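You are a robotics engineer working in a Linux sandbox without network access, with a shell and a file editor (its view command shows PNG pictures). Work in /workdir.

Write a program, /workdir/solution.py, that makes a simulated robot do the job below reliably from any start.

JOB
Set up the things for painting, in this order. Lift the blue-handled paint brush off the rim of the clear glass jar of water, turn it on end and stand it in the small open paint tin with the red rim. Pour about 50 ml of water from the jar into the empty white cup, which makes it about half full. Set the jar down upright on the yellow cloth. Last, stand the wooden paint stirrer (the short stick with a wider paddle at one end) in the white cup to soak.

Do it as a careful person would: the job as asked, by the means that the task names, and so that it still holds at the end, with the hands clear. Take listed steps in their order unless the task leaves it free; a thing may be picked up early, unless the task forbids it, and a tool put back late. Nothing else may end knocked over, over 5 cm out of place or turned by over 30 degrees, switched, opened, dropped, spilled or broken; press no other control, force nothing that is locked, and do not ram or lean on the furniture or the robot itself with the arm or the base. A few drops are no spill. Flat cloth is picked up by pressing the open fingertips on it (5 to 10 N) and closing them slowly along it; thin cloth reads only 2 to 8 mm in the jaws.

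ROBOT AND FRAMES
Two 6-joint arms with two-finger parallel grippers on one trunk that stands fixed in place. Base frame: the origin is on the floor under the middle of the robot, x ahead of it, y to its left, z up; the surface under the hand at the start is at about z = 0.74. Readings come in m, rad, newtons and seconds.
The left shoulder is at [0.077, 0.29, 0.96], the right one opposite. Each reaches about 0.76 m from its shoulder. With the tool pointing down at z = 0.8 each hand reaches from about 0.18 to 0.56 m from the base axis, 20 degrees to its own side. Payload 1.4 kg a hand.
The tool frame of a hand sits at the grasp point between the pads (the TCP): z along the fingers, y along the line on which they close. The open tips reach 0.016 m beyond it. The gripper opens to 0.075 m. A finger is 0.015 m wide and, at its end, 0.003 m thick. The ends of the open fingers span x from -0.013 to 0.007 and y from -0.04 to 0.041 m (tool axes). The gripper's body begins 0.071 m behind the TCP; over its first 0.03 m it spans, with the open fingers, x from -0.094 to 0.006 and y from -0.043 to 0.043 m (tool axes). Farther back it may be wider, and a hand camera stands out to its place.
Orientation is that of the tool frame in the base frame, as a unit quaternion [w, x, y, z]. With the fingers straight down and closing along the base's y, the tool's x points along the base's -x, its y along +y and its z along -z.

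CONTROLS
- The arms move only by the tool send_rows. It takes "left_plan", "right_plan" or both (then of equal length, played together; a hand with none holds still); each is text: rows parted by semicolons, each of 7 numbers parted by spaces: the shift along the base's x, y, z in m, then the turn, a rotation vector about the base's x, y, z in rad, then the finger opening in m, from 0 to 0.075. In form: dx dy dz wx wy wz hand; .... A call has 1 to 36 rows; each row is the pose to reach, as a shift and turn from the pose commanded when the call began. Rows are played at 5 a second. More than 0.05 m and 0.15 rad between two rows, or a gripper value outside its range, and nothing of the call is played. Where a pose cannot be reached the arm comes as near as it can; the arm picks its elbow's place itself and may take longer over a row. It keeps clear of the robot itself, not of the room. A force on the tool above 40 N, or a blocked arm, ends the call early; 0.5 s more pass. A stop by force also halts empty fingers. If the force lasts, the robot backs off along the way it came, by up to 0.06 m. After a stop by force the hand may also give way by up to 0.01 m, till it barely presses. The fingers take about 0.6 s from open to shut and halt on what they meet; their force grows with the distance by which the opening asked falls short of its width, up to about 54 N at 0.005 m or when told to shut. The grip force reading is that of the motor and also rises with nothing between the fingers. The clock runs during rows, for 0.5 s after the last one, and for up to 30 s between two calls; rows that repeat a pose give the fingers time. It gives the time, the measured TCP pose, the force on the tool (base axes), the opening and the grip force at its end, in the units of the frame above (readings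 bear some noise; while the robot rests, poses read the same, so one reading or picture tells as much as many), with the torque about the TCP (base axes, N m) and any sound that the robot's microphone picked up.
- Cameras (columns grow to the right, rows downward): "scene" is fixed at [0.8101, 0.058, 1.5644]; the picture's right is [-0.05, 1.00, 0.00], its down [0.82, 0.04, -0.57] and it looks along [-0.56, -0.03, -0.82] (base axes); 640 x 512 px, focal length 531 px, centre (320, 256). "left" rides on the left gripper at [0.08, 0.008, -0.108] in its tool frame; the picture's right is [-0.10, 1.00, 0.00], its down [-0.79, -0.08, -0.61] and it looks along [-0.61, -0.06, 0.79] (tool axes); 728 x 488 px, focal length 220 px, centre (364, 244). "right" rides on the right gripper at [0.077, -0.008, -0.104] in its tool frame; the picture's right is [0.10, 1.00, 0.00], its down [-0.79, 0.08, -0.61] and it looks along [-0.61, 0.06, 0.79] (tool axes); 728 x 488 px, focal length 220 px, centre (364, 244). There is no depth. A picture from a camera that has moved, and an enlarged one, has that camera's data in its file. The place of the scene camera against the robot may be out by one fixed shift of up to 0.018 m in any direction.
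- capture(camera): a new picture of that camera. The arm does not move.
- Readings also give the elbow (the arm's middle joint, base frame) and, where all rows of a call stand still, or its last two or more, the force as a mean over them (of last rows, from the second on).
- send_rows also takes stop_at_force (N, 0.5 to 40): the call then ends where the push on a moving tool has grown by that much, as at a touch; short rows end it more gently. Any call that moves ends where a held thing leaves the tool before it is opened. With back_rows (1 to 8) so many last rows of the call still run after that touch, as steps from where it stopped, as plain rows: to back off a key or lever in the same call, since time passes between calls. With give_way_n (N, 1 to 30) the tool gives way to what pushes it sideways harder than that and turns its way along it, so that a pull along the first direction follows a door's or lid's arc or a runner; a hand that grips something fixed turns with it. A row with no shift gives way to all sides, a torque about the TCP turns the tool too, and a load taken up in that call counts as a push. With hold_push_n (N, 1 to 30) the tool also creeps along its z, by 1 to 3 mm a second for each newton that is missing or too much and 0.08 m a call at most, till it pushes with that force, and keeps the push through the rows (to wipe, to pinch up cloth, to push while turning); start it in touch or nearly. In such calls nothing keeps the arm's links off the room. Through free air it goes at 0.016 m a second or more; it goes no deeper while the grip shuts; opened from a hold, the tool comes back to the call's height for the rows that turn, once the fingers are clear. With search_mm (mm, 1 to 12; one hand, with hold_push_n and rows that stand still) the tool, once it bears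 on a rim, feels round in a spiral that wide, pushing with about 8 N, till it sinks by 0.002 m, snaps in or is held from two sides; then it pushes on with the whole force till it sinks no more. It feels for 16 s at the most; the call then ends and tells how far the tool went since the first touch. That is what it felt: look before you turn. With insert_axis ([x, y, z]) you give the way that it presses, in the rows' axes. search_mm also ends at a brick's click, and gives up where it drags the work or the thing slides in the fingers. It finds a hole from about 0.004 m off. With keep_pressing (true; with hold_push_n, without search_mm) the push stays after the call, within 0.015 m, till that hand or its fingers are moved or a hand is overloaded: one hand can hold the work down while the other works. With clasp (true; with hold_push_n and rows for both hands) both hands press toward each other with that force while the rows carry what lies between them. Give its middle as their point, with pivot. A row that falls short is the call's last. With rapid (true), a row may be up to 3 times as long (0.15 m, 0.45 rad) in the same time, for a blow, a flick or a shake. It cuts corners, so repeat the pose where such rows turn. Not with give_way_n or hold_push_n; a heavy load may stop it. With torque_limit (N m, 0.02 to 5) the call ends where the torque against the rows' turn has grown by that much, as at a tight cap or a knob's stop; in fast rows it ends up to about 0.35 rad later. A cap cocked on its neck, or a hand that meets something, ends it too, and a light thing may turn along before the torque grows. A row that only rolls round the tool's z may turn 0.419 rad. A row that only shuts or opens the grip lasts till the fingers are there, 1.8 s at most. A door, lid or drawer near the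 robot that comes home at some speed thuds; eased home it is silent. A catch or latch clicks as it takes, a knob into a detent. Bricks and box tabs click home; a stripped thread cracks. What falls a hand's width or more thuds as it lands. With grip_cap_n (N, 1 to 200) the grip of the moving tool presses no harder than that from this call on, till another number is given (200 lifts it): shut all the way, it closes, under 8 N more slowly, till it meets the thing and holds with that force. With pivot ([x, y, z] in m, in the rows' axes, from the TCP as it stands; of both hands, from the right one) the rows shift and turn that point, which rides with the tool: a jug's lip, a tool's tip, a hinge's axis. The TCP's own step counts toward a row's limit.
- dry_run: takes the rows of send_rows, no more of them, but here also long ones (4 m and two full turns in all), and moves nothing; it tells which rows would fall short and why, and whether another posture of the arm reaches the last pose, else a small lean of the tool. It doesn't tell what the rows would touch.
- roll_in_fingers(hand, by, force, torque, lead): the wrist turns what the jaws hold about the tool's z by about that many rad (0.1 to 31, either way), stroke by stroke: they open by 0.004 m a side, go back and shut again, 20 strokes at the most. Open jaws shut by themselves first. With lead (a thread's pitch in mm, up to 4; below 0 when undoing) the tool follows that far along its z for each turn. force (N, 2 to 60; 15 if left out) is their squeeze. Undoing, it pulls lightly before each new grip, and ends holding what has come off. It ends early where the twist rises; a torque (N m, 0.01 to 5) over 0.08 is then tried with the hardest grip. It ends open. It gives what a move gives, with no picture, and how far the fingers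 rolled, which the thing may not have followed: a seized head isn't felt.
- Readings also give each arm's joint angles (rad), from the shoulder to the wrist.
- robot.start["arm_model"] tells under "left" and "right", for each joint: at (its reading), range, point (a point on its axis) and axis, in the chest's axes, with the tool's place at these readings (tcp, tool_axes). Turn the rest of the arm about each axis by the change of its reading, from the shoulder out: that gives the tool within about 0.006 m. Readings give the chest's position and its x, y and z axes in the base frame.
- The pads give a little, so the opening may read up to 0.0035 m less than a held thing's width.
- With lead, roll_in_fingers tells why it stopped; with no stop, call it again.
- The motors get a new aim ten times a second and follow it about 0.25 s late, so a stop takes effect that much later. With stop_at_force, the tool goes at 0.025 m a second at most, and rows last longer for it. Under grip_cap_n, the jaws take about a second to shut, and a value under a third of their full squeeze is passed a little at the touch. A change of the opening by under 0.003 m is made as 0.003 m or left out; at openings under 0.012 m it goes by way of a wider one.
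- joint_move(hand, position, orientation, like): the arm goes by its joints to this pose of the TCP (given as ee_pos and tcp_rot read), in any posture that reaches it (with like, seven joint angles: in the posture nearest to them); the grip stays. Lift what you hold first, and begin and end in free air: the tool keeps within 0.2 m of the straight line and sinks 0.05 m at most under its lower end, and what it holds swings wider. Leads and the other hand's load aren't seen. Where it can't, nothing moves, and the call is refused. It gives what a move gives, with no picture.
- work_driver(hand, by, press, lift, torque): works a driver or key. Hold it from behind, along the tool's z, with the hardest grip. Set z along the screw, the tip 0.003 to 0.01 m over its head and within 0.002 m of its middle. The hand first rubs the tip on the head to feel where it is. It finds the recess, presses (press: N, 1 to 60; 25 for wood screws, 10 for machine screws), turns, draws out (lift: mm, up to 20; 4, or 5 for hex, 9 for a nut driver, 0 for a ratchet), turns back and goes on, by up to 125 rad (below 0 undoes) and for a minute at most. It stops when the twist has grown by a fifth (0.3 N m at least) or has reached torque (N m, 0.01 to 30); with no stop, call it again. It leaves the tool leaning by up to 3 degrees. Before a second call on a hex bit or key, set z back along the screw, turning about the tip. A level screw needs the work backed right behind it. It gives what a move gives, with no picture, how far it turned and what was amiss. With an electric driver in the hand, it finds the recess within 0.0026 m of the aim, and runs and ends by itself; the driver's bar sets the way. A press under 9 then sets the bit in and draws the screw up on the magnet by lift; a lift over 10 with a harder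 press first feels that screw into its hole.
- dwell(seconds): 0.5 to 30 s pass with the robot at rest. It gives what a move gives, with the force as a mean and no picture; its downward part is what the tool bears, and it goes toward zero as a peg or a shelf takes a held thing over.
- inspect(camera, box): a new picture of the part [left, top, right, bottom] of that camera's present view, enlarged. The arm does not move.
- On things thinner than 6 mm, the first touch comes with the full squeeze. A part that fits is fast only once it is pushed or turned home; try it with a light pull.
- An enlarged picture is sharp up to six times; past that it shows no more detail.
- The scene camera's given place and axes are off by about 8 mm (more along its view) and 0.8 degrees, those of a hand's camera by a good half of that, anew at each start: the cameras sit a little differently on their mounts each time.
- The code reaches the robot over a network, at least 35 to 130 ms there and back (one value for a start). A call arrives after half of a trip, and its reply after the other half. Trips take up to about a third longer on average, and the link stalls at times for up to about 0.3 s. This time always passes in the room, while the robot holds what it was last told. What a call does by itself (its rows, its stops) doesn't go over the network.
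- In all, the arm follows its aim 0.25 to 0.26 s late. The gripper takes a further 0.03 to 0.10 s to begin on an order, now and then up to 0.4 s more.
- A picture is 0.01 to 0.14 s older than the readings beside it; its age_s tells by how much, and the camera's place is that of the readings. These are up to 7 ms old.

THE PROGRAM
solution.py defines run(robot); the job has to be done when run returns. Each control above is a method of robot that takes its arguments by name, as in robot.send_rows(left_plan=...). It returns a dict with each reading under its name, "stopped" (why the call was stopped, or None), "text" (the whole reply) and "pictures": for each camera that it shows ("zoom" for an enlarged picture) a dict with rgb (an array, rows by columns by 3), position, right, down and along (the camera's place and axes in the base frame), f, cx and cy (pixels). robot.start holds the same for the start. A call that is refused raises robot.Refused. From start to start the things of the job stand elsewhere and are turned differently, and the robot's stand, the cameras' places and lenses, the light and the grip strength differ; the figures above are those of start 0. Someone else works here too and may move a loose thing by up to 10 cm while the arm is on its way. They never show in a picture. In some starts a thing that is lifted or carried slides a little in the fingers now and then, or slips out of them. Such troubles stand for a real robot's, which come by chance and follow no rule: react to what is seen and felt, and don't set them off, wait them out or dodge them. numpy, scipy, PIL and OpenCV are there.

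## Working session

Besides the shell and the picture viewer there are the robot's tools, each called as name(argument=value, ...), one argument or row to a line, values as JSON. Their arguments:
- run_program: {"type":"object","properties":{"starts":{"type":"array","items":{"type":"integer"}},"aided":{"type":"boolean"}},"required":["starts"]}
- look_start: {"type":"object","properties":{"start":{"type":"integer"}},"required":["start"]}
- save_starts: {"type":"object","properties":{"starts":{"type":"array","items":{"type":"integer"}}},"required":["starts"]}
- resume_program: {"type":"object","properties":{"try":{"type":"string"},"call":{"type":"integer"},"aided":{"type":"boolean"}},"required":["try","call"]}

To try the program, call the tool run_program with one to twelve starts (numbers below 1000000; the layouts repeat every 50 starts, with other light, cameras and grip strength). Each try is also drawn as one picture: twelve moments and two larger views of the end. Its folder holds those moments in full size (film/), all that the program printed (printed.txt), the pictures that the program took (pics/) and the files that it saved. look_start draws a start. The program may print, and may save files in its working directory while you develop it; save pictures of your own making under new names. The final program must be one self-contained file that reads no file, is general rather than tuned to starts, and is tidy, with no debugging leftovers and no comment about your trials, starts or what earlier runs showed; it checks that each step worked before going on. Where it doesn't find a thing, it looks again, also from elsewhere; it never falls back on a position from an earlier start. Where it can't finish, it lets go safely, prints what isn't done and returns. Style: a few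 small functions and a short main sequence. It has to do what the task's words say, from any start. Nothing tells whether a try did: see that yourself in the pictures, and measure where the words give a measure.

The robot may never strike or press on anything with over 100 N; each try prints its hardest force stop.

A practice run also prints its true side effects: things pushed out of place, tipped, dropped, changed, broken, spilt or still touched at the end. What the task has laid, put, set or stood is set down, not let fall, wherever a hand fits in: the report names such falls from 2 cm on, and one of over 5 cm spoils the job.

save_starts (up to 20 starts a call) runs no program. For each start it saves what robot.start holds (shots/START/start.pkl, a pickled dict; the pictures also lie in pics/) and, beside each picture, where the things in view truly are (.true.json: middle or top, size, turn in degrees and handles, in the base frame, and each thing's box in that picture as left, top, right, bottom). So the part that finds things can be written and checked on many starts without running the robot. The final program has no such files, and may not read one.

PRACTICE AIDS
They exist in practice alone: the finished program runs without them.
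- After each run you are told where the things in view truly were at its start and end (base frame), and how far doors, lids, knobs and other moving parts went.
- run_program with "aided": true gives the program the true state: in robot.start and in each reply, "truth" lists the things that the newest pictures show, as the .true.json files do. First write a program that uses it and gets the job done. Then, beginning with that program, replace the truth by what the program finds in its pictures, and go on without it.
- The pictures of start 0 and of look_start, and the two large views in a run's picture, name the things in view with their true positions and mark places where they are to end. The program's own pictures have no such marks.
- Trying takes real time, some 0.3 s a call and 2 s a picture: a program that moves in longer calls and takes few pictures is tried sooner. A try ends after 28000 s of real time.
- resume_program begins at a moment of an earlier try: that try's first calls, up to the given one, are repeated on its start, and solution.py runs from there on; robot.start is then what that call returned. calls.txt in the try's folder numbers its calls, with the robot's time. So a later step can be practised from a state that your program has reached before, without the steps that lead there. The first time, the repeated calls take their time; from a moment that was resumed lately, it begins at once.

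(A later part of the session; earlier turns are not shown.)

```bash
cd /workdir/dev; cat parts/60_bench* parts/70_plan*
```

```text
# ---------------------------------------------------------------- the things on the bench

HEADINGS = rad(np.arange(0, 360, 15))
LOOKOUTS = SURVEY[[1, 3, 5]]
IN_REACH = (abs(PLAN[..., 0] - 0.46) < 0.32) & (abs(PLAN[..., 1]) < 0.48)


class Bench:
    """Where the things are, as last seen."""

    def __init__(self, rig):
        self.rig = rig
        self.places = {}
        self.cloth = None
        self.readings, self.poured = [], 0      # of the water in the jar; millilitres in the cup
        self.clutter = np.ones(PLAN.shape[:2], np.float32)      # distance to the nearest other object

    def all_places(self):
        held = [(arm.held[0], arm.held_pose()) for arm in self.rig.arms if arm.held]
        return list(self.places.items()) + held

    def views(self, shape=None, point=None, size=None):
        """Pictures round a point from all cameras that face it, with what may hide the shape marked."""
        views = []
        for eye in [None] + self.rig.arms:
            if point is None or self.rig.faces(eye, point):
                view = self.rig.look(eye, point, size)
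                far = 9 if point is None else np.linalg.norm(point - view.eye)
                for centres, radii in [body for arm in self.rig.arms for body in bodies(arm, arm is not eye)]:
                    if np.linalg.norm(centres - view.eye, axis=1).min() < far:
                        view.hide(centres, radii + 0.001)
                for other, pose in self.all_places():
                    if other is not shape and np.linalg.norm(other.middle(pose) - view.eye) < far - 0.01:
                        view.hide(apply(pose, other.skin), 0.001)
                view.weight = np.clip(0.25 / far, 0.5, 1) ** 2 if eye else 1
                views.append(view)
        return views

    def close_views(self, shape, pose):
        return self.views(shape, shape.middle(pose), 0.07 + 0.85 * shape.length)

    def close_look(self, shape, pose):
        """The best fit of a resting thing near a pose, with its certainty and how much of it was in view."""
        views, middle = self.close_views(shape, pose), frame(shape.middle(pose))

        def fitted(start, about, spread):
            pose = refine(views, shape, start, about, np.array(spread))
            return (pose, *certainty(views, shape, pose))

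        if not shape.colour:
            return fitted(pose, middle, [0.03, 0.03, 0, 0, 0, 0])
        same, flipped = (fitted(middle @ spin(2, turn) @ inv(middle) @ pose, middle @ frame(turn=pose[:3, :3]),
                                [0, 0.012, 0.05, 0.1, 0, 0]) for turn in (0, np.pi))
        level = flipped if flipped[1] > same[1] + 0.05 else same
        if not 0.2 < level[1] < 0.75:
            return level
        propped = fitted(level[0], level[0] @ slide(z=shape.length / 2), [0.035, 0.025, 0.025, 0.15, 0.4, 0])
        return propped if propped[1] > level[1] + 0.15 and apply(propped[0], shape.skin)[:, 2].min() > BENCH - 0.01 else level

    def search(self, shape, around):
        """Looks for a thing round a point, or everywhere, and then closely at the likeliest places."""
        area = IN_REACH if around is None else np.linalg.norm((PLAN - around)[..., :2], axis=-1) < 0.14
        if not shape.colour:
            area = area & (self.distance(PLAN, [shape, BRUSH, STIRRER]) > 0.015)
        views = self.views(shape, around, 0.36)
        heights = (JAR.length + 0.006, 0.03, 0.006) if shape is BRUSH else (0.004,)
        poses = likeliest(views, shape, candidates(views, shape, heights, area), 3)
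        return max((self.close_look(shape, pose) for pose in poses), key=lambda fit: fit[1], default=(None, 0, 0))

    def outlooks(self, point=None):
        """Stops as the hands are, then with a full hand out of the way to a point, then with free hands at other posts."""
        yield
        for arm in self.rig.arms:
            if arm.held and point is not None:
                uncover(self, arm, point)
                yield
        for joints in [PARK, *LOOKOUTS]:
            for arm in self.rig.arms:
                if not arm.held and go_to_post(self, arm, joints):
                    yield
                    park(self, arm)

    def find(self, shape):
        """Finds a thing that stands or lies on the bench, wherever it has got to."""
        last = self.places.get(shape)
        point = None if last is None else shape.middle(last)
        looks = [lambda: self.search(shape, None)]
        if last is not None:
            looks[:0] = [lambda: self.close_look(shape, last), lambda: self.search(shape, point)]
        for _ in self.outlooks(point):
            for look in looks:
                pose, score, _ = look()
                if score >= shape.enough:
                    self.places[shape] = pose
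                    return pose
        raise Trouble(f'the {shape.name} is not to be seen')

    def confirm(self, shape):
        """The place of a thing, looked at once more just before the hand gets there."""
        last = self.places[shape]
        pose, score, seen = self.close_look(shape, last)
        if score >= shape.enough:
            self.places[shape] = pose
        shift, turn = np.linalg.norm(gap(last, self.places[shape]), axis=1)
        if shift > 0.015 or turn > rad(12) or (score < shape.enough and seen > 0.4):
            raise Retry(f'the {shape.name} is not where it was')
        return self.places[shape]

    def find_cloth(self):
        """Notes places on the cloth, and how far each is from the cloth's edge."""
        yellow = np.zeros(PLAN.shape[:2], bool)
        for _ in self.outlooks(self.cloth and self.cloth[0].mean(0)):
            for view in self.views():
                steep = np.linalg.norm(PLAN - view.eye, axis=-1) < 2.5 * (view.eye[2] - BENCH)
                yellow |= (view.sample(blur(view.tones['yellow'], 1), PLAN) > 1) & steep
            inset = CELL * cv2.distanceTransform(np.pad(yellow, 1).astype(np.uint8), cv2.DIST_L2, 5)[1:-1, 1:-1]
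            if inset.max() > 0.06:
                good = inset[::10, ::10] > 0.048
                self.cloth = PLAN[::10, ::10][good], inset[::10, ::10][good]
                return
        raise Trouble('the cloth is not to be seen')

    def on_cloth(self, place):
        """Whether what can be seen of the bench all round a place for the jar is yellow."""
        ring = apply(frame(place[:3, 3]) @ spin(2, HEADINGS), [1.25 * JAR.radius * X])
        views = self.views(None, place[:3, 3], 0.16)
        yellow = np.any([view.sample(blur(view.tones['yellow'], 1), ring) > 0.7 for view in views], 0)
        seen = np.any([view.sample(cv2.erode(view.open, np.ones((15, 15))), ring) > 0.9 for view in views], 0)
        print('each cloth', seen.sum(), (seen & ~yellow).sum())
        return (seen & ~yellow).sum() <= 0.15 * seen.sum()

    def map_clutter(self):
        """Notes where there is something other than bare bench, cloth or the things of the job."""
        free = PLAN[..., 0] < 0.24
        for view in [self.rig.look()] + [sighting['view'] for sighting in self.rig.sightings]:
            free |= (bare_bench(view) > 0) | (view.sample(view.tones['yellow'], PLAN) > 1)
        for shape, pose in self.places.items():
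            free |= shape.distance(pose, PLAN) < 0.02
        free = cv2.morphologyEx(free.astype(np.uint8), cv2.MORPH_CLOSE, np.ones((6, 6)))
        self.clutter = CELL * cv2.distanceTransform(free, cv2.DIST_L2, 5)

    def distance(self, points, spare):
        """From points to the nearest thing; other objects are taken to be as high as the tin."""
        i, j = np.moveaxis(np.clip(cell_of(points), 0, np.array(self.clutter.shape) - 1).astype(int), -1, 0)
        nearest = np.hypot(self.clutter[i, j], np.maximum(points[..., 2] - BENCH - TIN.length, 0)) + 0.008
        for shape, pose in self.places.items():
            if shape not in spare:
                nearest = np.minimum(nearest, shape.distance(pose, points))
        return nearest


# ---------------------------------------------------------------- planning
#
# Parts of the robot are balls (x, y, z, radius) in the frames of the tool and the links.

FINGER = np.array([(0.006, 0.015, 0.0015), (-0.012, 0.015, 0.0015), (0.005, 0.0, 0.003), (-0.02, 0.0, 0.003),
                   (0.002, -0.02, 0.006), (-0.034, -0.018, 0.006), (-0.002, -0.045, 0.01), (-0.05, -0.036, 0.008),
                   (-0.068, -0.047, 0.009), (-0.085, -0.057, 0.011)])     # x, z and half the thickness
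PALM = np.array([(x, y, -0.08, 0.02) for x in (-0.078, -0.044, -0.01) for y in (-0.04, 0, 0.04)]
                + [(-0.044, 0, -0.115, 0.035), (-0.044, 0, -0.16, 0.04),
                   (0.087, 0, -0.118, 0.019), (0.05, 0, -0.125, 0.012), (0.02, 0, -0.13, 0.012)])
WRIST = np.array([(0, 0, 0, 0.045), (-0.06, 0, 0.074, 0.038)])
FOREARM = np.array([(0, 0, 0, 0.05), (-0.06, 0, 0.06, 0.04), (-0.06, 0, 0.12, 0.04), (-0.06, 0, 0.18, 0.04)])
UPPER_ARM = np.array([(0, 0, 0, 0.055), (0, 0, 0.08, 0.04), (0, 0, 0.16, 0.04)])
TRUNK = np.array([(0.06, y, 0.89, 0.05) for y in (-0.3, 0.3)] + [(0, 0, z, 0.045) for z in np.arange(0.9, 1.4, 0.07)])
SIDEWAYS = 0.52     # tall things may stand farther out than this
AMPLE = 0.025       # a clearance that leaves nothing to be wished


def hand_balls(opening):
    x, z, half = FINGER.T
    return np.vstack([np.c_[x, side * (opening / 2 + half), z, half] for side in (-1, 1)] + [PALM])


def placed(*parts):
    """Centres and radii of balls, given as pairs of poses and the balls that ride on them."""
    return (np.concatenate([apply(pose, balls[:, :3]) for pose, balls in parts], -2),
            np.concatenate([balls[:, 3] for _, balls in parts]))


def bodies(arm, with_camera):
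    """The arm as it stands, as groups of balls whose outlines cover it."""
    links, hand = arm.links(arm.joints), hand_balls(arm.width)
    groups = [(links[-1], balls) for balls in np.split(hand, [10, 20, 29, 31])[:4 + with_camera]]
    groups += [(links[3], WRIST), (links[2], FOREARM), (links[1], UPPER_ARM)]
    return [placed(group) for group in groups]


def apart(centres, radii, others, other_radii):
    """The least gap between two sets of balls."""
    squares = (centres ** 2).sum(-1)[..., None] + (others ** 2).sum(-1)[..., None, :] \
        - 2 * centres @ np.swapaxes(others, -1, -2)
    return (np.sqrt(np.maximum(squares, 0)) - radii[:, None] - other_radii).min((-1, -2))


def from_beam(points):
    """From points to the beam that carries the arms."""
    return np.hypot(np.maximum(points[..., 0] - 0.16, 0), np.maximum(abs(points[..., 2] - 0.83) - 0.03, 0))


def room(bench, arm, joints, opening, held=None, spare=()):
    """The clearance of an arm, and of what it holds, from everything but the spared things."""
    links, stated, other = arm.links(joints), chain(arm.stated_base, joints), bench.rig.other(arm)
    parts = [(links[-1], hand_balls(opening)), (links[3], WRIST)]
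    if held:
        parts.append((links[-1] @ held[1], np.c_[held[0].skin, np.full(len(held[0].skin), 0.002)]))
    centres, radii = placed(*parts)
    may_touch = np.where(radii < 0.007, AMPLE - 0.003, 0)
    nearest = np.min([bench.distance(centres, spare), centres[..., 2] - BENCH + may_touch, from_beam(centres),
                      np.maximum(SIDEWAYS - abs(centres[..., 1]), centres[..., 2] - 1.06)], 0) - radii
    read, read_radii = placed((stated[-1], hand_balls(opening)), (stated[3], WRIST))
    allowed = 2 * (from_beam(read) - read_radii - 0.01)      # the robot's own guard goes by its readings
    idle = other.links(other.joints)
    robot = placed((idle[-1], hand_balls(other.opening)[[0, 9, 10, 19, 24, 29, 30, 31]]), (idle[3], WRIST),
                   (idle[2], FOREARM), (idle[1], UPPER_ARM), (np.eye(4), TRUNK))
    return np.min([nearest.min(-1), allowed.min(-1), apart(centres, radii, *robot) - 0.01,
                   apart(centres, radii, *placed((links[1], UPPER_ARM)))], 0)


def merit(bench, arm, tools, opening, held=None, spare=()):
    """The clearance at tool poses, counted up to what is ample and less near the joints' limits."""
    joints = arm.solve(tools)
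    value = AMPLE * np.minimum(leeway(joints) / rad(18), 1)
    reached = np.argwhere(value > 0)
    for first in range(0, len(reached), 2000):
        part = tuple(reached[first:first + 2000].T)
        own = held and (held[0], np.broadcast_to(held[1], tools.shape)[part])
        value[part] = np.minimum(value[part], room(bench, arm, joints[part], opening, own, spare))
    return value


def directness(arm, start, ends):
    """A small gain for those tool poses to which the straight way from a start stays within reach."""
    middles = raised(between(start, ends, 7)[..., 1:-1, :, :], 0.06)
    return 0.012 * (leeway(arm.solve(middles)).min(-1) > 0)


def levelled(tools, grip):
    """The tool poses, turned just so that the thing in this grip is upright."""
    turn = Rotation.from_rotvec(np.arcsin(np.cross((tools @ grip)[:, :3, 2], Z))).as_matrix()
    return frame(tools[:, :3, 3], turn @ tools[:, :3, :3])


def ways(arm, goal, level):
    """Paths of joints to a pose, over the top at several heights; if level, the held thing stays upright."""
    start, home = arm.pose(), PARK * arm.mirror()
    climb = goal[2, 3] - start[2, 3]
    for lift, out, even in itertools.product((0, 0.03, 0.06, 0.1, 0.15), (0, 0.05), (0, 1)):
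        up = slide(out, 0, lift + even * max(climb, 0)) @ start
        over = raised(goal, lift + even * max(-climb, 0))
        rise, sink = arm.solve(between(start, up, 8)), arm.solve(between(over, goal, 8))
        yield np.vstack([rise, arm.solve(between(up, over, 30)), sink])
        across = np.linspace(rise[-1], sink[0], 30)
        if not level:
            yield np.vstack([rise, across, sink])
            yield np.vstack([rise, np.linspace(rise[-1], home, 20), np.linspace(home, sink[0], 20), sink])
        elif np.isfinite(across).all():
            yield np.vstack([rise, arm.solve(levelled(arm.links(across)[-1], arm.held[1])), sink])


def route(bench, arm, goal):
    """A short path of joints to a pose that keeps clear of everything, if there is one."""
    best, least = None, np.inf
    for path in ways(arm, goal, level=bool(arm.held) and arm.held[0] is JAR):
        if (leeway(path) > min(0, leeway(arm.joints) - 0.01)).all():
            clear = room(bench, arm, path, arm.opening, arm.held)
            steps = abs(np.diff(path, axis=0)).max(1)
            cost = steps @ (1 + (np.maximum(0.045 - clear[1:], 0) / 0.007) ** 2)
            if cost < least and clear.min() > min(0.006, clear[0], clear[-1]) - 0.002:
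                best, least = path, cost
    return best


def travel(bench, arm, goal, speed=1.0):
    path = route(bench, arm, goal)
    if path is None:
        raise Awkward(f'the {arm.name} arm finds no clear way')
    arm.follow(path, speed)


def uncover(bench, arm, point):
    """Takes a hand, without tilting it, out of the scene camera's line of sight to a point."""
    dx, dy, dz, turn = grid(span(0.15, 0.05), span(0.2, 0.04), [0, 0.05], rad(span(60, 30)))
    here, eye = arm.pose(), bench.rig.camera_pose()[:3, 3]
    tools = slide(dx, dy, dz) @ frame(here[:3, 3]) @ spin(2, turn) @ frame(turn=here[:3, :3])
    links = arm.links(np.nan_to_num(arm.solve(tools)))
    centres, radii = placed((links[-1], hand_balls(OPEN)), (links[-1], np.array([(0, 0, 0, 0.05)])),
                            (links[3], WRIST), (links[2], FOREARM))
    aside = (np.linalg.norm(np.cross(centres - eye, unit(point - eye)), axis=-1) - radii).min(1)
    value = np.minimum(aside, 0.045) - 0.05 * np.sqrt(dx ** 2 + dy ** 2 + dz ** 2 + (0.1 * turn) ** 2)
    clear = merit(bench, arm, tools, arm.width, arm.held) > 0.008
    for tool in tools[clear][np.argsort(-value[clear])][:5]:
        path = route(bench, arm, tool)
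        if path is not None:
            return arm.follow(path, 0.6)


def go_to_post(bench, arm, joints):
    """Takes a free hand to a posture, if it is not there and can get there; tells whether it moved."""
    if abs(arm.joints - joints * arm.mirror()).max() < 0.05:
        return False
    path = route(bench, arm, arm.links(joints * arm.mirror())[-1])
    if path is not None:
        arm.follow(path)
    return path is not None


def park(bench, arm):
    go_to_post(bench, arm, PARK)
```

```bash
cd /workdir/dev; cat parts/80_sticks*; cat dbg.py; cat x_pour.py; cat sm.py
```

```text
# ---------------------------------------------------------------- picking up and putting down

def opening_for(shape):
    return 0.034 if shape.colour else OPEN


def approach(grasp):
    """The poses through which a hand goes to a grasp and lifts off from it."""
    return np.stack([backed(grasp, 0.08), backed(grasp, 0.04), grasp, raised(grasp, 0.04)], -3)


def pick_up(bench, arm, shape, grasp):
    """Goes to a thing, looks at it again from close by, grips it and lifts it."""
    planned = bench.places[shape]
    grasp = inv(planned) @ grasp
    park(bench, bench.rig.other(arm))
    arm.opening = opening_for(shape)
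    travel(bench, arm, backed(planned @ grasp, 0.08))
    for distance in (0.05, 0.004):
        tool = bench.confirm(shape) @ grasp
        on_bench = tool[2, 3] < BENCH + 0.02
        arm.reach(raised(backed(tool, distance - 0.004), 0.003 * on_bench), 0.4)
    if on_bench:
        arm.grip(0.02)
        arm.touch_down(0.012)
        arm.line(raised(arm.pose(), 0.002), 0.2)
    arm.grip(0)
    if not shape.least_width < arm.width < 2 * shape.radius + 0.005:
        let_go(arm, opening_for(shape))
        raise Retry(f'the fingers missed the {shape.name}')
    arm.held = shape, inv(arm.pose()) @ bench.places.pop(shape)
    arm.line(raised(arm.pose(), 0.04), 0.3)


def holder(bench, shape):
    return next((arm for arm in bench.rig.arms if arm.held and arm.held[0] is shape), None)


def check_grip(bench, arm):
    """Looks whether the held thing has slid in the fingers, and notes how it sits now."""
    (shape, grip), tool = arm.held, arm.pose()
    views = bench.close_views(shape, tool @ grip)
    near, far = (refine(views, shape, tool @ grip, tool, np.array([shift, 0.001, shift, 0, turn, 0]))
                 for shift, turn in ((0.002, 0), (0.015, 0.3)))
    still, slid = certainty(views, shape, near)[0], certainty(views, shape, far)[0]
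    if max(still, slid) >= 0.8 * shape.enough:
        arm.held = shape, inv(tool) @ (far if slid > still + 0.08 else near)


def tool_for(arm, pose):
    """Where the tool must be to bring the held thing to a pose."""
    return pose @ inv(arm.held[1])


def release(bench, arm, floor, drift=(0, 0, 0)):
    """Lowers the held thing till a floor at about this height bears it, and lets go."""
    shape = arm.held[0]
    if not arm.touch_down(0.05, drift):
        raise Retry(f'there is nothing under the {shape.name}')
    bench.places[shape] = raised(arm.held_pose(), floor - arm.held_pose()[2, 3])
    let_go(arm, opening_for(shape))


def let_go(arm, opening):
    """Opens the fingers and draws them back."""
    if arm.held:
        arm.grip(min(arm.width + 0.008, opening))
    arm.held = None
    arm.grip(opening)
    arm.line(backed(arm.pose(), 0.07), 0.4)


def hover(bench, arm, rest):
    travel(bench, arm, tool_for(arm, raised(rest, 0.04)), 0.6)
    check_grip(bench, arm)


def set_down(bench, arm, rest):
    """Puts the held thing down from where it hovers."""
    arm.reach(tool_for(arm, raised(rest, 0.008)), 0.3)
    release(bench, arm, rest[2, 3])


def best_rest(bench, arm, held, start, spots, against):
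    """The merit and pose of the best of these spots for a thing so held, coming from the tool pose start."""
    shape, grip = held
    which, heading = grid(np.argsort(against)[:40], HEADINGS)
    rests = lying(shape, spots[which] + 0.006 * Z, heading) if shape.colour else frame(spots[which]) @ spin(2, heading)
    tools = raised(rests, 0.012 * bool(shape.colour)) @ inv(grip)
    values = np.minimum(merit(bench, arm, approach(tools), opening_for(shape), spare=[shape]).min(1),
                        bench.distance(apply(rests, shape.skin), [shape]).min(1))
    ranks = values + (values > 0) * (directness(arm, start, tools) - against[which] * (values > 0.009))
    return values[ranks.argmax()], rests[ranks.argmax()]


def put_aside(bench, arm):
    """Puts the held thing down on a free part of the bench near the hand."""
    spots = PLAN[::25, ::25][IN_REACH[::25, ::25] & (PLAN[::25, ::25, 0] > 0.3)]
    spots = spots[bench.distance(spots, []) > 0.06]
    against = 0.03 * np.linalg.norm((spots - arm.pose()[:3, 3])[:, :2], axis=1)
    value, rest = best_rest(bench, arm, arm.held, arm.pose(), spots, against)
    if value <= 0:
        raise Trouble(f'there is no room to put the {arm.held[0].name} down')
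    hover(bench, arm, rest)
    set_down(bench, arm, rest)


# ---------------------------------------------------------------- standing a stick in a vessel

# The top-heavy brush would tip out of the low tin, so it is stood nearly upright and brought right up to
# the rim; the stirrer leans across the cup. For each: the lean, and how far off centre it passes the rim.
STANCE = {TIN: (rad(5), 0.025), CUP: (rad(24), 0.017)}
VESSEL_FLOOR = 0.003


def stick_grasps(stick, place, backs, slants):
    """Grasps this far from the handle's end, slanting toward the foot, and what counts against each."""
    back, slant, roll, flip = grid(backs, rad(slants), rad([-20, -10, 0, 10, 20]), [0, np.pi])
    tools = (place @ slide(z=stick.length - back) @ spin(2, roll) @ spin(1, -np.pi / 2 - slant)
             @ spin(2, flip) @ slide(0.003, 0, -0.004))
    sunk = np.maximum(BENCH + 0.001 - apply(tools, hand_balls(0.008)[[0, 1, 10, 11], :3])[..., 2].min(-1), 0)
    against = np.where(sunk > 0, 0.008 * abs(slant) + 0.06 * roll ** 2, 0.004 * abs(slant - rad(30)) + 0.01 * abs(roll))
    return raised(tools, sunk), against + 0.1 * abs(back - 0.034)


def rated_grasps(bench, stick, place, backs, slants):
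    """Merit, cost, arm and tool pose of each grasp of a stick that is in reach, best first."""
    tools, against = stick_grasps(stick, place, backs, slants)
    options = []
    for arm in bench.rig.arms:
        values = merit(bench, arm, approach(tools), opening_for(stick), spare=[stick]).min(1)
        options += [(value, cost, arm, tool) for value, cost, tool in zip(values, against, tools) if value > 0]
    return sorted(options, key=lambda option: option[1] - option[0])


def stances(vessel, place, heading, twist):
    """A stick over a vessel, at its rim, down in it, leaning a little above the floor, and on the floor."""
    last, off = STANCE[vessel]
    lean = np.array([min(last, rad(15))] * 3 + [last] * 2)
    foot = np.array([vessel.length + 0.02, vessel.length, 0.018, 0.014, VESSEL_FLOOR])
    across = (foot - 0.5 * vessel.length) * np.tan(lean)
    across[3:] = off - (vessel.length - VESSEL_FLOOR) * np.tan(last)
    heading, twist = np.asarray(heading)[..., None], np.asarray(twist)[..., None]
    return frame(place[:3, 3]) @ spin(2, heading) @ slide(across, 0, foot) @ spin(1, lean) @ spin(2, twist)


def best_stance(bench, arm, stick, grip, vessel):
    """The merit and poses of the best way to stand a stick so gripped in the vessel."""
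    heading, twist = grid(HEADINGS, [0, np.pi])
    poses = stances(vessel, bench.places[vessel], heading, twist)
    tools = poses @ inv(grip)
    tools = np.concatenate([tools, backed(tools[:, -1:], 0.07)], 1)
    value = merit(bench, arm, tools, opening_for(stick), spare=[stick]).min(1)
    if JAR in bench.places:
        tips = apply(poses[:, -1], [stick.length * Z])[:, 0]
        away = sum(np.linalg.norm((tips - place)[:, :2], axis=1) * weight
                   for place, weight in ((bench.places[JAR][:3, 3], 1), (arm.base()[:3, 3], 0.5)))
        value -= 0.05 * (away.max() - away) * (value > 0.008)
    return value.max(), poses[value.argmax()]


def best_stick_grasp(bench, stick, vessel):
    """The merit, arm and grasp with which a stick is best picked up and stood in the vessel."""
    place, best = bench.places[stick], (-1, 0, None, None)
    for value, cost, arm, tool in rated_grasps(bench, stick, place, [0.014, 0.024, 0.034, 0.046], [-10, 0, 10, 20, 30, 40]):
        if value - cost > best[0]:
            value = min(value, best_stance(bench, arm, stick, inv(tool) @ place, vessel)[0] + 0.003)
            best = max(best, (value - cost, value, arm, tool), key=lambda option: option[0])
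    return best[1:]


def best_shift(bench, stick):
    """An arm, a grasp and a handier resting place for a stick that cannot be taken as it lies."""
    place = bench.places[stick]
    middle = stick.middle(place)
    dx, dy, turn = grid(span(0.12, 0.04), span(0.12, 0.04), rad(span(90, 30)))
    middles = np.c_[dx + middle[0], dy + middle[1], np.full(len(dx), BENCH + 0.005)]
    rests = lying(stick, middles, turn + np.arctan2(-place[1, 2], -place[0, 2]))
    skins = apply(rests, stick.skin)
    free = (bench.distance(skins, [stick]).min(1) > 0.03) & (skins[..., 0].min(1) > 0.25)
    rests, ways_off = rests[free], np.hypot(dx, dy)[free]
    usual = rests[:, None] @ inv(place) @ stick_grasps(stick, place, [0.034], [15])[0][4:6]
    handy = np.max([merit(bench, arm, approach(usual), opening_for(stick), spare=[stick]).min(2).max(1)
                    for arm in bench.rig.arms], 0)
    best = (0, None, None, None)
    for value, cost, arm, tool in rated_grasps(bench, stick, place, np.arange(0.01, stick.length, 0.02), span(30, 15))[:12]:
        values = np.minimum(handy, merit(bench, arm, approach(rests @ inv(place) @ tool), opening_for(stick), spare=[stick]).min(1))
        values = np.minimum(values, value + 0.005) - 0.02 * ways_off
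        if len(values) and values.max() > best[0]:
            best = values.max(), arm, tool, rests[values.argmax()]
    if not best[1]:
        raise Trouble(f'no hand can get at the {stick.name}')
    return best[1:]


def shift(bench, stick):
    """Lays a stick down where it can be taken by its handle."""
    arm, grasp, rest = best_shift(bench, stick)
    pick_up(bench, arm, stick, grasp)
    hover(bench, arm, rest)
    set_down(bench, arm, rest)


def put_in(bench, arm, vessel):
    """Turns the held stick on end, lowers it into the vessel, leans it over and lets go."""
    stick, planned = arm.held[0], bench.places[vessel]
    value, poses = best_stance(bench, arm, *arm.held, vessel)
    if value <= 0:
        raise Awkward(f'the {stick.name} cannot be brought to the {vessel.name}')
    travel(bench, arm, tool_for(arm, raised(poses[0], 0.01)))
    poses = inv(planned) @ poses
    for pose in poses[:2]:
        check_grip(bench, arm)
        arm.reach(tool_for(arm, bench.confirm(vessel) @ pose), 0.3)
    down, leaning = bench.places[vessel] @ poses[2:4]
    arm.line(tool_for(arm, down), 0.25)
    arm.line(tool_for(arm, leaning), 0.2)
    release(bench, arm, BENCH + VESSEL_FLOOR, drift=0.15 * unit(leaning[:3, 2] * (X + Y)))
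    park(bench, arm)


def stands_in(bench, stick, vessel):
    """Whether the stick is seen to rise out of the vessel; if so, notes how it leans."""
    place = frame(bench.find(vessel)[:3, 3])
    views = bench.views(stick, place[:3, 3] + stick.length / 2 * Z, 0.1 + stick.length)
    heading, lean, off = grid(rad(np.arange(0, 360, 4)), rad(np.arange(0, 48, 2)), span(0.018, 0.006))
    poses = place @ spin(2, heading) @ slide(off, 0, 0.004) @ spin(1, lean)
    poses = poses[abs(off + vessel.length * np.tan(lean)) < vessel.radius]
    pose = poses[best_of(views, stick.edges, poses, 0.003)[0]]
    pose = refine(views, stick, pose, frame(stick.middle(pose)), np.array([0.006, 0.006, 0.004, 0.08, 0.08, 0]))
    stands = certainty(views, stick, pose)[0] >= 0.7 * stick.enough
    if stands:
        bench.places[stick] = pose
    return stands


def take_stick(bench, stick, vessel):
    """Picks a stick up so that it can be stood in the vessel, and tells with which arm."""
    bench.find(stick)
    value, arm, grasp = best_stick_grasp(bench, stick, vessel)
    if value < 0.008:
        shift(bench, stick)
        raise Retry(f'the {stick.name} had to be laid where it is easier to take')
    pick_up(bench, arm, stick, grasp)
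    return arm


def stand_in(bench, stick, vessel):
    """Stands a stick in a vessel, from wherever it is."""
    arm = holder(bench, stick)
    if not arm and stick not in bench.places and stands_in(bench, stick, vessel):
        return
    bench.find(vessel)
    put_in(bench, arm or take_stick(bench, stick, vessel), vessel)
    if not stands_in(bench, stick, vessel):
        del bench.places[stick]
        raise Retry(f'the {stick.name} has not stayed in the {vessel.name}')




# ===== debug wrapper
import pickle,time,traceback,os,builtins,copy
np.set_printoptions(precision=1,suppress=True,linewidth=200)
LOG=open('log.txt','w'); ST={'truth':{},'n':0,'views':[],'clock':0,'t0':time.time(),'calls':0}
def log(*a): builtins.print(' '.join(' '.join(['%.0f'%ST['clock']]+[str(x) for x in a]).replace('array','').replace('[ ','[').replace('np.float64','').split()),file=LOG,flush=True)
def print(*a,**k):
    log('PRINT',*a)
    if not str(a[0]).startswith(('done','each')): builtins.print(*a)
NAMES={'cup':'mixing cup','tin':'paint pot','jar':'water jar','brush':'paint brush','stirrer':'paint stirrer'}
SH={s.name:s for s in (CUP,TIN,JAR,BRUSH,STIRRER)}
class Spy:
    def __init__(s,r): s.r=r; s.start=r.start; s.Refused=r.Refused
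    def __getattr__(s,k):
        def f(**kw):
            ST['calls']+=1; r=getattr(s.r,k)(**kw); ST['clock']=r.get('clock',ST['clock']); ST['text']=r['text']
            for t in r.get('truth') or []: ST['truth'][t['name']]=t
            if r.get('stopped'): log('STOPPED',r['stopped'])
            if 'sound' in r or 'thud' in r['text']: log('SOUND',r.get('sound'))
            return r
        return f
_look=Rig.look
def look(self,arm=None,at=None,size=0.1):
    v=_look(self,arm,at,size); v.n=ST['n']; ST['n']+=1; v.cam=arm.name if arm else 'scene'
    if hasattr(self,'cal'):
        cv2.imwrite('v%03d.jpg'%v.n,np.clip(v.rgb[:,:,::-1],0,255).astype(np.uint8),[1,97]); v.meta=dict(n=v.n,lens=v.lens,pose=v.pose,cam=v.cam,clock=ST['clock']); ST['views'].append(v.meta)
    return v
Rig.look=look
_cert=certainty; _refine=refine; FITS=[]
def refine(views,shape,pose,about,spread):
    p=_refine(views,shape,pose,about,spread); FITS.append(dict(views=[v.n for v in views],shape=shape.name,prior=pose,about=about,spread=spread,pose=p,each=[0],tools=[a.pose() for a in ST['rig'].arms])); return p
def certainty(views,shape,p):
    r=_cert(views,shape,p); t=ST['truth'].get(NAMES[shape.name]); f=[f for f in FITS if f['pose'] is p]
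    if not f: return r
    f=f[-1]; sh,tu=gap(f['prior'],p); each=[_cert([v],shape,p) for v in views]; f.update(truth=t,each=[r[0]],seen=r[1])
    log('fit',shape.name,'v%d'%views[0].n,'%.2f/%.1f'%r,'('+' '.join('%s%.0f/%.0f'%(v.cam[0],100*e[0]*max(.6/max(e[1],.01),1),10*e[1]) for v,e in zip(views,each))+')','d',sh*1e3,'%.0f'%np.degrees(np.linalg.norm(tu)),'tilt %.0f'%np.degrees(np.arccos(np.clip(p[2,2],-1,1))),'err',(shape.middle(p)-t['centre'])*1e3 if t else '',t and t['tilt'],t and t['foot_top_z'][0])
    return r
_views=Bench.views
def views(self,*a):
    V=_views(self,*a)
    for v in V: cv2.imwrite('o%03d.png'%v.n,(v.open*255).astype(np.uint8)); v.meta['weight']=v.weight
    return V
Bench.views=views
def checkpoint(name,b):
    r=b.rig; arms=[{k:v for k,v in a.__dict__.items() if k!='robot'} for a in r.arms]
    for a in arms: a['held']=a['held'] and (a['held'][0].name,a['held'][1])
    pickle.dump(dict(arms=arms,rig={k:v for k,v in r.__dict__.items() if k in('pictures','casts','scene_errors','cal')},bench={k:v for k,v in b.__dict__.items() if k not in('rig','places')},places={s.name:p for s,p in b.places.items()},calls=ST['calls']),open('ck%d.pkl'%ST['calls'],'wb')); log('CHECKPOINT',name,ST['calls'])
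def restore(robot,path):
    d=pickle.load(open(path,'rb')); r=Rig.__new__(Rig); r.__dict__.update(d['rig']); r.robot=robot; r.arms=[]; r.sightings=[]
    for a in d['arms']:
        x=Arm.__new__(Arm); x.__dict__.update(a); x.robot=robot; x.held=x.held and (SH[x.held[0]],x.held[1]); r.arms.append(x)
    b=Bench(r); b.__dict__.update(d['bench']); b.places={SH[k]:p for k,p in d['places'].items()}; ST['rig']=r; ST['calls']=d['calls']; return b
def wrap(name,owner=None,res=lambda r,*a:''):
    f=getattr(owner,name) if owner else globals()[name]
    def g(*a,**k):
        t=time.time(); r=f(*a,**k); log(name,'#%d'%ST.get('calls',0),res(r,*a),'(%.0fs)'%(time.time()-t)); return r
    setattr(owner,name,g) if owner else globals().__setitem__(name,g)
wrap('reach',Arm,lambda r,a,t,*_:(a.name,gap(a.pose(),t)[0]*1e3,'w%.1f'%(a.width*1e3),a.force))
wrap('grip',Arm,lambda r,a,*_:'w%.1f'%(a.width*1e3))
wrap('touch_down',Arm,lambda r,a,*_:(r,(a.pose()@a.held[1] if a.held else a.pose())[:3,3]*1e3,a.force))
wrap('travel',None,lambda r,b,a,*_:(a.name,np.degrees(a.joints)))
wrap('best_stick_grasp',None,lambda r,*_:r[1] and (round(r[0],3),r[1].name,np.degrees(r[1].solve(r[2]))))
wrap('best_jar_grasp',None,lambda r,*_:(r[0].name,np.degrees(r[0].solve(r[1])),'down %.0f'%np.degrees(np.arcsin(-r[1][2,2]))))
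wrap('pick_up',None,lambda r,b,a,s,*_:checkpoint('holding '+s.name,b))
wrap('persist',None,lambda r,s,b:checkpoint('step',b))
wrap('survey',None,lambda r,*_:checkpoint('survey',r))
_cal=calibrate
def calibrate(rig):
    ST['rig']=rig; _cal(rig); rig.cal=True; log('calibrated #%d'%ST['calls'],'%.0fs'%(time.time()-ST['t0']),[len(s['pixels'][0]) for s in rig.sightings])
_run=run
def run(robot):
    try: experiment(Spy(robot)) if 'experiment' in globals() else _run(Spy(robot))
    except Exception: print(traceback.format_exc()[-330:])
    pickle.dump(dict(views=ST['views'],fits=FITS),open('dbg.pkl','wb')); log('end %.0fs'%(time.time()-ST['t0']))
_send=Arm.send
def send(self,rows,**k):
    j0=self.joints; r=_send(self,rows,**k)
    if abs(self.joints-rows[-1]).max()>rad(4): log('SHORT',self.name,'from',np.degrees(j0),'mid',np.degrees(rows[len(rows)//2]),'want',np.degrees(rows[-1]),'got',np.degrees(self.joints),ST['text'][:300].replace('\n',' '))
    return r
Arm.send=send


def experiment(robot):
    b=restore(robot,'/workdir/runs/022_start3/ck160.pkl'); arm=holder(b,JAR)
    value,way=best_pour(b,arm,arm.held[1],arm.pose()); path=route(b,arm,tool_for(arm,pouring(b.places[CUP],way,0)))
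    log(value,np.degrees(way),np.degrees(path[::4]),room(b,arm,path[::4],OPEN,arm.held)*1e3)
    rows=arm.rows_for(np.vstack([arm.joints,path]),0.6)
    start=chain(arm.stated_base,arm.joints)[-1]; steps=np.hstack(gap(start,chain(arm.stated_base,rows[2::3][:36])[-1]))
    log(robot.dry_run(right_plan=';'.join(' '.join(f'{v:.5f}' for v in (*s,0)) for s in steps))['text'][:900])
    arm.follow(path,0.6)
# compact summary of runs
import sys,re,glob
for r in sys.argv[1:]:
  for d in sorted(glob.glob(f'/workdir/runs/{r}')):
    L=open(d+'/log.txt').read().splitlines(); o=[]
    for i,l in enumerate(L):
        if re.search(r'STOPPED|SOUND|PRINT (?!each|done)',l): o.append(re.sub(r'(\d+\.\d)\d+',r'\1',l.replace('PRINT ',''))[:90])
        m=re.match(r'(\d+) touch_down #(\d+) \((\w+), \(\[([^\]]*)',l)
        if m: o.append('td#%s%s%s'%(m[2],'' if m[3]=='True' else '!',' '+m[4].split()[-1].strip(',')))
    print(d.split('/')[-1],'|'.join(o))
```

```bash
cd /workdir/runs; for s in 2 4 6 7 9; do echo == $s; awk '/holding jar/{f=1} f{print} /done: pour/{exit}' 022_start$s/log.txt | grep -v "^.* fit cup" | cut -c1-200; done; cat /workdir/dev/show.py
```

```text
== 2
216 CHECKPOINT holding jar 158
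216 pick_up #158 None (53s)
231 PRINT the right arm was held up (it fell short); trying again
235 travel #170 ('right', ([52.7, 40. , 78.5, 68.9, 33.2, 96.5])) (6s)
235 fit jar v119 0.66/1.7 (s62/5 l68/4 r68/7) d [-2. 1.1 0.5] 0 tilt 0 err [7. 3.7 0.8] 0 0.814
235 fit jar v119 0.67/1.7 (s64/5 l62/4 r69/8) d [-2.6 2.2 0.2] 1 tilt 1 err [6.9 4.2 0.6] 0 0.814
235 PRINT each gauge [131.9 22.7 127.8 26.4 134. 41.8]
235 PRINT each stroke water 133.3 tilts 47.6 70.0 rows 25
243 fit jar v128 0.78/1.9 (s85/3 l62/9 r80/8) d [1.5 -1.2 -2.1] 0 tilt 45 err [9.7 2.2 -1.2] 45 0.781
243 fit jar v128 0.76/2.0 (s81/3 l55/9 r80/8) d [-0.4 -0.2 -2.8] 5 tilt 50 err [9.4 1.5 -4.4] 45 0.781
261 PRINT each gauge [83.4 36.6 80.7 23.4 84.1 57. ]
261 PRINT each cup level 33.3 score 0.80 v134
261 PRINT cup 43.52841494826398 jar 133.28828744563052 49.657108344340045
261 CHECKPOINT step 196
261 persist #196 None (291s)
261 PRINT done: pour 50 ml of water into the cup
== 4
217 CHECKPOINT holding jar 162
217 pick_up #162 None (98s)
228 travel #166 ('right', ([49.6, 44.9, 75.8, 67.2, 55.1, 98.7])) (40s)
228 fit jar v113 0.61/1.7 (s64/6 l73/3 r57/8) d [1. 0.6 2.5] 0 tilt 1 err [4.3 0.3 0.5] 2 0.82
228 fit jar v113 0.64/1.6 (s70/5 l73/3 r58/8) d [0.6 0.5 2.5] 0 tilt 1 err [4.1 0.1 0.5] 2 0.82
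228 PRINT each gauge [121.7 9.5 67.7 25.1 134.6 20.1]
228 PRINT each stroke water 134.0 tilts 47.6 70.0 rows 25
237 fit jar v122 0.78/2.1 (s87/5 l60/8 r77/8) d [0.1 -0.3 -0.2] 0 tilt 46 err [5.3 0.1 0.6] 45 0.783
237 fit jar v122 0.78/2.1 (s88/5 l59/8 r76/8) d [0.3 -0.4 -0.4] 0 tilt 45 err [5.3 0.2 0.6] 45 0.783
256 PRINT each gauge [95.7 12. 73.1 26.8 86.8 63.8]
256 PRINT each cup level 31.0 score 0.91 v128
256 PRINT cup 40.00830483467985 jar 133.96457933253942 49.38735768338978
260 travel #196 ('right', ([49.1, 43.5, 79.5, 63.8, 53.8, 95.7])) (5s)
260 fit jar v137 0.62/1.6 (s65/5 l74/3 r58/8) d [0.1 0.9 -0.1] 0 tilt 1 err [4.4 0.7 1.1] 0 0.813
260 fit jar v137 0.61/1.6 (s64/5 l75/3 r57/8) d [-0.6 1.2 0.1] 1 tilt 1 err [4. 0.6 1.2] 0 0.813
260 PRINT each gauge [73.1 9.1 69.7 25.8 86.8 62. ]
260 PRINT each stroke water 86.8 tilts 60.9 73.5 rows 18
270 fit jar v146 0.68/2.2 (s78/5 l46/9 r69/8) d [-0. -1. -1.] 0 tilt 59 err [5.3 -1.5 -0. ] 58 0.776
270 fit jar v146 0.68/2.2 (s78/5 l43/9 r69/8) d [0. -0.7 -0.6] 0 tilt 59 err [5.4 -1.2 0.3] 58 0.776
288 PRINT each gauge [77.2 21.5 53.3 52.6 69.7 65. ]
288 PRINT each cup level 41.8 score 0.92 v152
288 PRINT cup 57.64174810266746 jar 86.80357946547196 21.42889468793598
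288 CHECKPOINT step 222
288 persist #222 None (499s)
288 PRINT done: pour 50 ml of water into the cup
== 6
209 CHECKPOINT holding jar 158
209 pick_up #158 None (44s)
222 travel #163 ('right', ([50.1, 45.3, 71.1, 67.8, 42.1, 97.9])) (31s)
222 fit jar v115 0.59/1.6 (s59/5 l70/3 r59/8) d [-0.3 -1.2 1.8] 0 tilt 1 err [-4.9 -3.5 0.9] 2 0.819
222 fit jar v115 0.60/1.7 (s60/5 l68/3 r60/8) d [-0.1 -0.9 1.8] 0 tilt 1 err [-4.7 -3.2 0.9] 2 0.819
222 PRINT each gauge [131.9 20.4 60.1 19.1 132.6 57.5]
222 PRINT each stroke water 132.6 tilts 48.1 70.5 rows 25
230 fit jar v124 0.67/2.1 (s68/4 l56/9 r70/8) d [0.9 0.5 -0.6] 0 tilt 46 err [-3.3 -4.3 0. ] 46 0.783
230 fit jar v124 0.67/2.1 (s66/4 l58/9 r70/8) d [0.7 -0.6 -1.1] 0 tilt 45 err [-3.7 -5.3 -0.2] 46 0.783
248 PRINT each gauge [82. 30.2 95.7 34.2 82.7 65.5]
248 PRINT each cup level 34.3 score 0.86 v130
248 PRINT cup 45.12150214302689 jar 132.59759382914615 49.379726535113946
248 CHECKPOINT step 189
248 persist #189 None (253s)
248 PRINT done: pour 50 ml of water into the cup
== 7
220 CHECKPOINT holding jar 160
220 pick_up #160 None (46s)
227 travel #163 ('right', ([ 2.2, 27.2, 105.1, 42.2, -58.8, -83.2])) (15s)
227 fit jar v121 0.68/1.9 (s64/6 l87/6 r67/8) d [1.2 -0.1 1.9] 0 tilt 2 err [-5.2 -4.9 0.4] 2 0.822
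227 fit jar v121 0.68/1.9 (s64/6 l87/6 r67/8) d [1.1 -0. 1.8] 0 tilt 2 err [-5.3 -4.9 0.3] 2 0.822
227 PRINT each gauge [132.6 17.5 133.3 29. 142.2 12.1]
227 PRINT each stroke water 134.3 tilts 47.6 70.0 rows 25
236 fit jar v130 0.74/1.7 (s69/4 l85/5 r75/8) d [0.5 0.2 -0.3] 0 tilt 45 err [-4.4 -2.2 0.5] 45 0.783
236 fit jar v130 0.74/1.7 (s69/4 l86/5 r75/8) d [0. 0.7 -0.8] 0 tilt 45 err [-4.9 -1.9 0.2] 45 0.783
254 PRINT each gauge [86.1 23.8 88.2 41. 86.1 56.3]
254 PRINT each cup level 33.3 score 0.78 v136
254 PRINT cup 43.52841494826398 jar 134.32983966659478 47.847391167365814
254 CHECKPOINT step 189
254 persist #189 None (250s)
254 PRINT done: pour 50 ml of water into the cup
== 9
209 CHECKPOINT holding jar 158
209 pick_up #158 None (44s)
217 travel #161 ('right', ([16.1, 33.9, 92.7, 50. , -57.1, -87.8])) (18s)
217 fit jar v115 0.67/2.0 (s63/6 l82/7 r67/8) d [-1.4 0.4 1.1] 0 tilt 2 err [-7.2 -2. -1. ] 3 0.828
217 fit jar v115 0.67/2.0 (s62/6 l81/7 r68/8) d [-1.2 0.6 1. ] 0 tilt 2 err [-6.9 -1.9 -1. ] 3 0.828
217 PRINT each gauge [120.3 11. 51.3 25.7 130.5 22.3]
217 PRINT each stroke water 133.1 tilts 47.6 70.0 rows 25
226 fit jar v124 0.77/1.8 (s82/4 l77/6 r73/8) d [-1.3 0.2 -0.4] 0 tilt 45 err [-8.7 1.1 0.1] 45 0.783
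226 fit jar v124 0.75/1.8 (s82/4 l62/6 r73/8) d [-0.3 0.1 0.1] 0 tilt 46 err [-7.7 1.2 0.4] 45 0.783
244 PRINT each gauge [97.1 11. 84.1 39.1 86.1 60.3]
244 PRINT each cup level 33.0 score 0.89 v130
244 PRINT cup 43.13290278101062 jar 133.1175542843045 47.57826237022779
244 CHECKPOINT step 187
244 persist #187 None (233s)
244 PRINT done: pour 50 ml of water into the cup
exec(open('/workdir/dev/lib.py').read())
ims=[]
for a in sys.argv[2:]:
    r,ns=a.split(':'); ims+=Run(r).show(eval('['+ns+']'),not os.environ.get('PLAIN'))
c=int(sys.argv[1]); w=min(1600//c,640); sheet(ims,c,size=(int(w*0.75),w))
```

```bash
cd /workdir/dev; PLAIN=1 python show.py 3 022_start2:134 022_start6:130 022_start7:136 022_start9:130 022_start4:128 022_start4:152; grep -h "fit cup" ../runs/022_start4/log.txt | cut -c1-150 | tail -8
```

```text
256 fit cup v131 0.84/2.4 (s91/10 l78/7 r73/7) d [-0.9 -0.7 0. ] 0 tilt 0 err [5.1 -0. 0. ] 0 0.74
260 fit cup v134 0.79/1.7 (s90/7 l68/4 r70/6) d [-0.4 -0.1 0. ] 0 tilt 0 err [4.7 -0.1 0. ] 0 0.74
270 fit cup v143 0.85/1.0 (s88/6 l54/3 r0/0) d [1.5 0.9 0. ] 0 tilt 0 err [6.2 0.8 0. ] 0 0.74
317 fit cup v170 0.87/3.0 (s91/10 l63/10 r96/10) d [-0.7 -0.6 0. ] 0 tilt 0 err [5.5 0.2 0. ] 0 0.74
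348 fit cup v184 0.86/2.0 (s92/10 l60/10) d [0.1 0. 0. ] 0 tilt 0 err [5.6 0.2 0. ] 0 0.74
351 fit cup v189 0.86/1.9 (s93/9 l60/10) d [0. 0. 0.] 0 tilt 0 err [5.6 0.2 0. ] 0 0.74
370 fit cup v191 0.84/2.9 (s90/9 l56/10 r91/10) d [0.1 -0.1 0. ] 0 tilt 0 err [5.7 0.2 0. ] 0 0.74
370 fit cup v201 0.85/2.9 (s89/9 l62/10 r94/9) d [-0.4 -0.2 0. ] 0 tilt 0 err [5.4 -0. 0. ] 0 0.74
```

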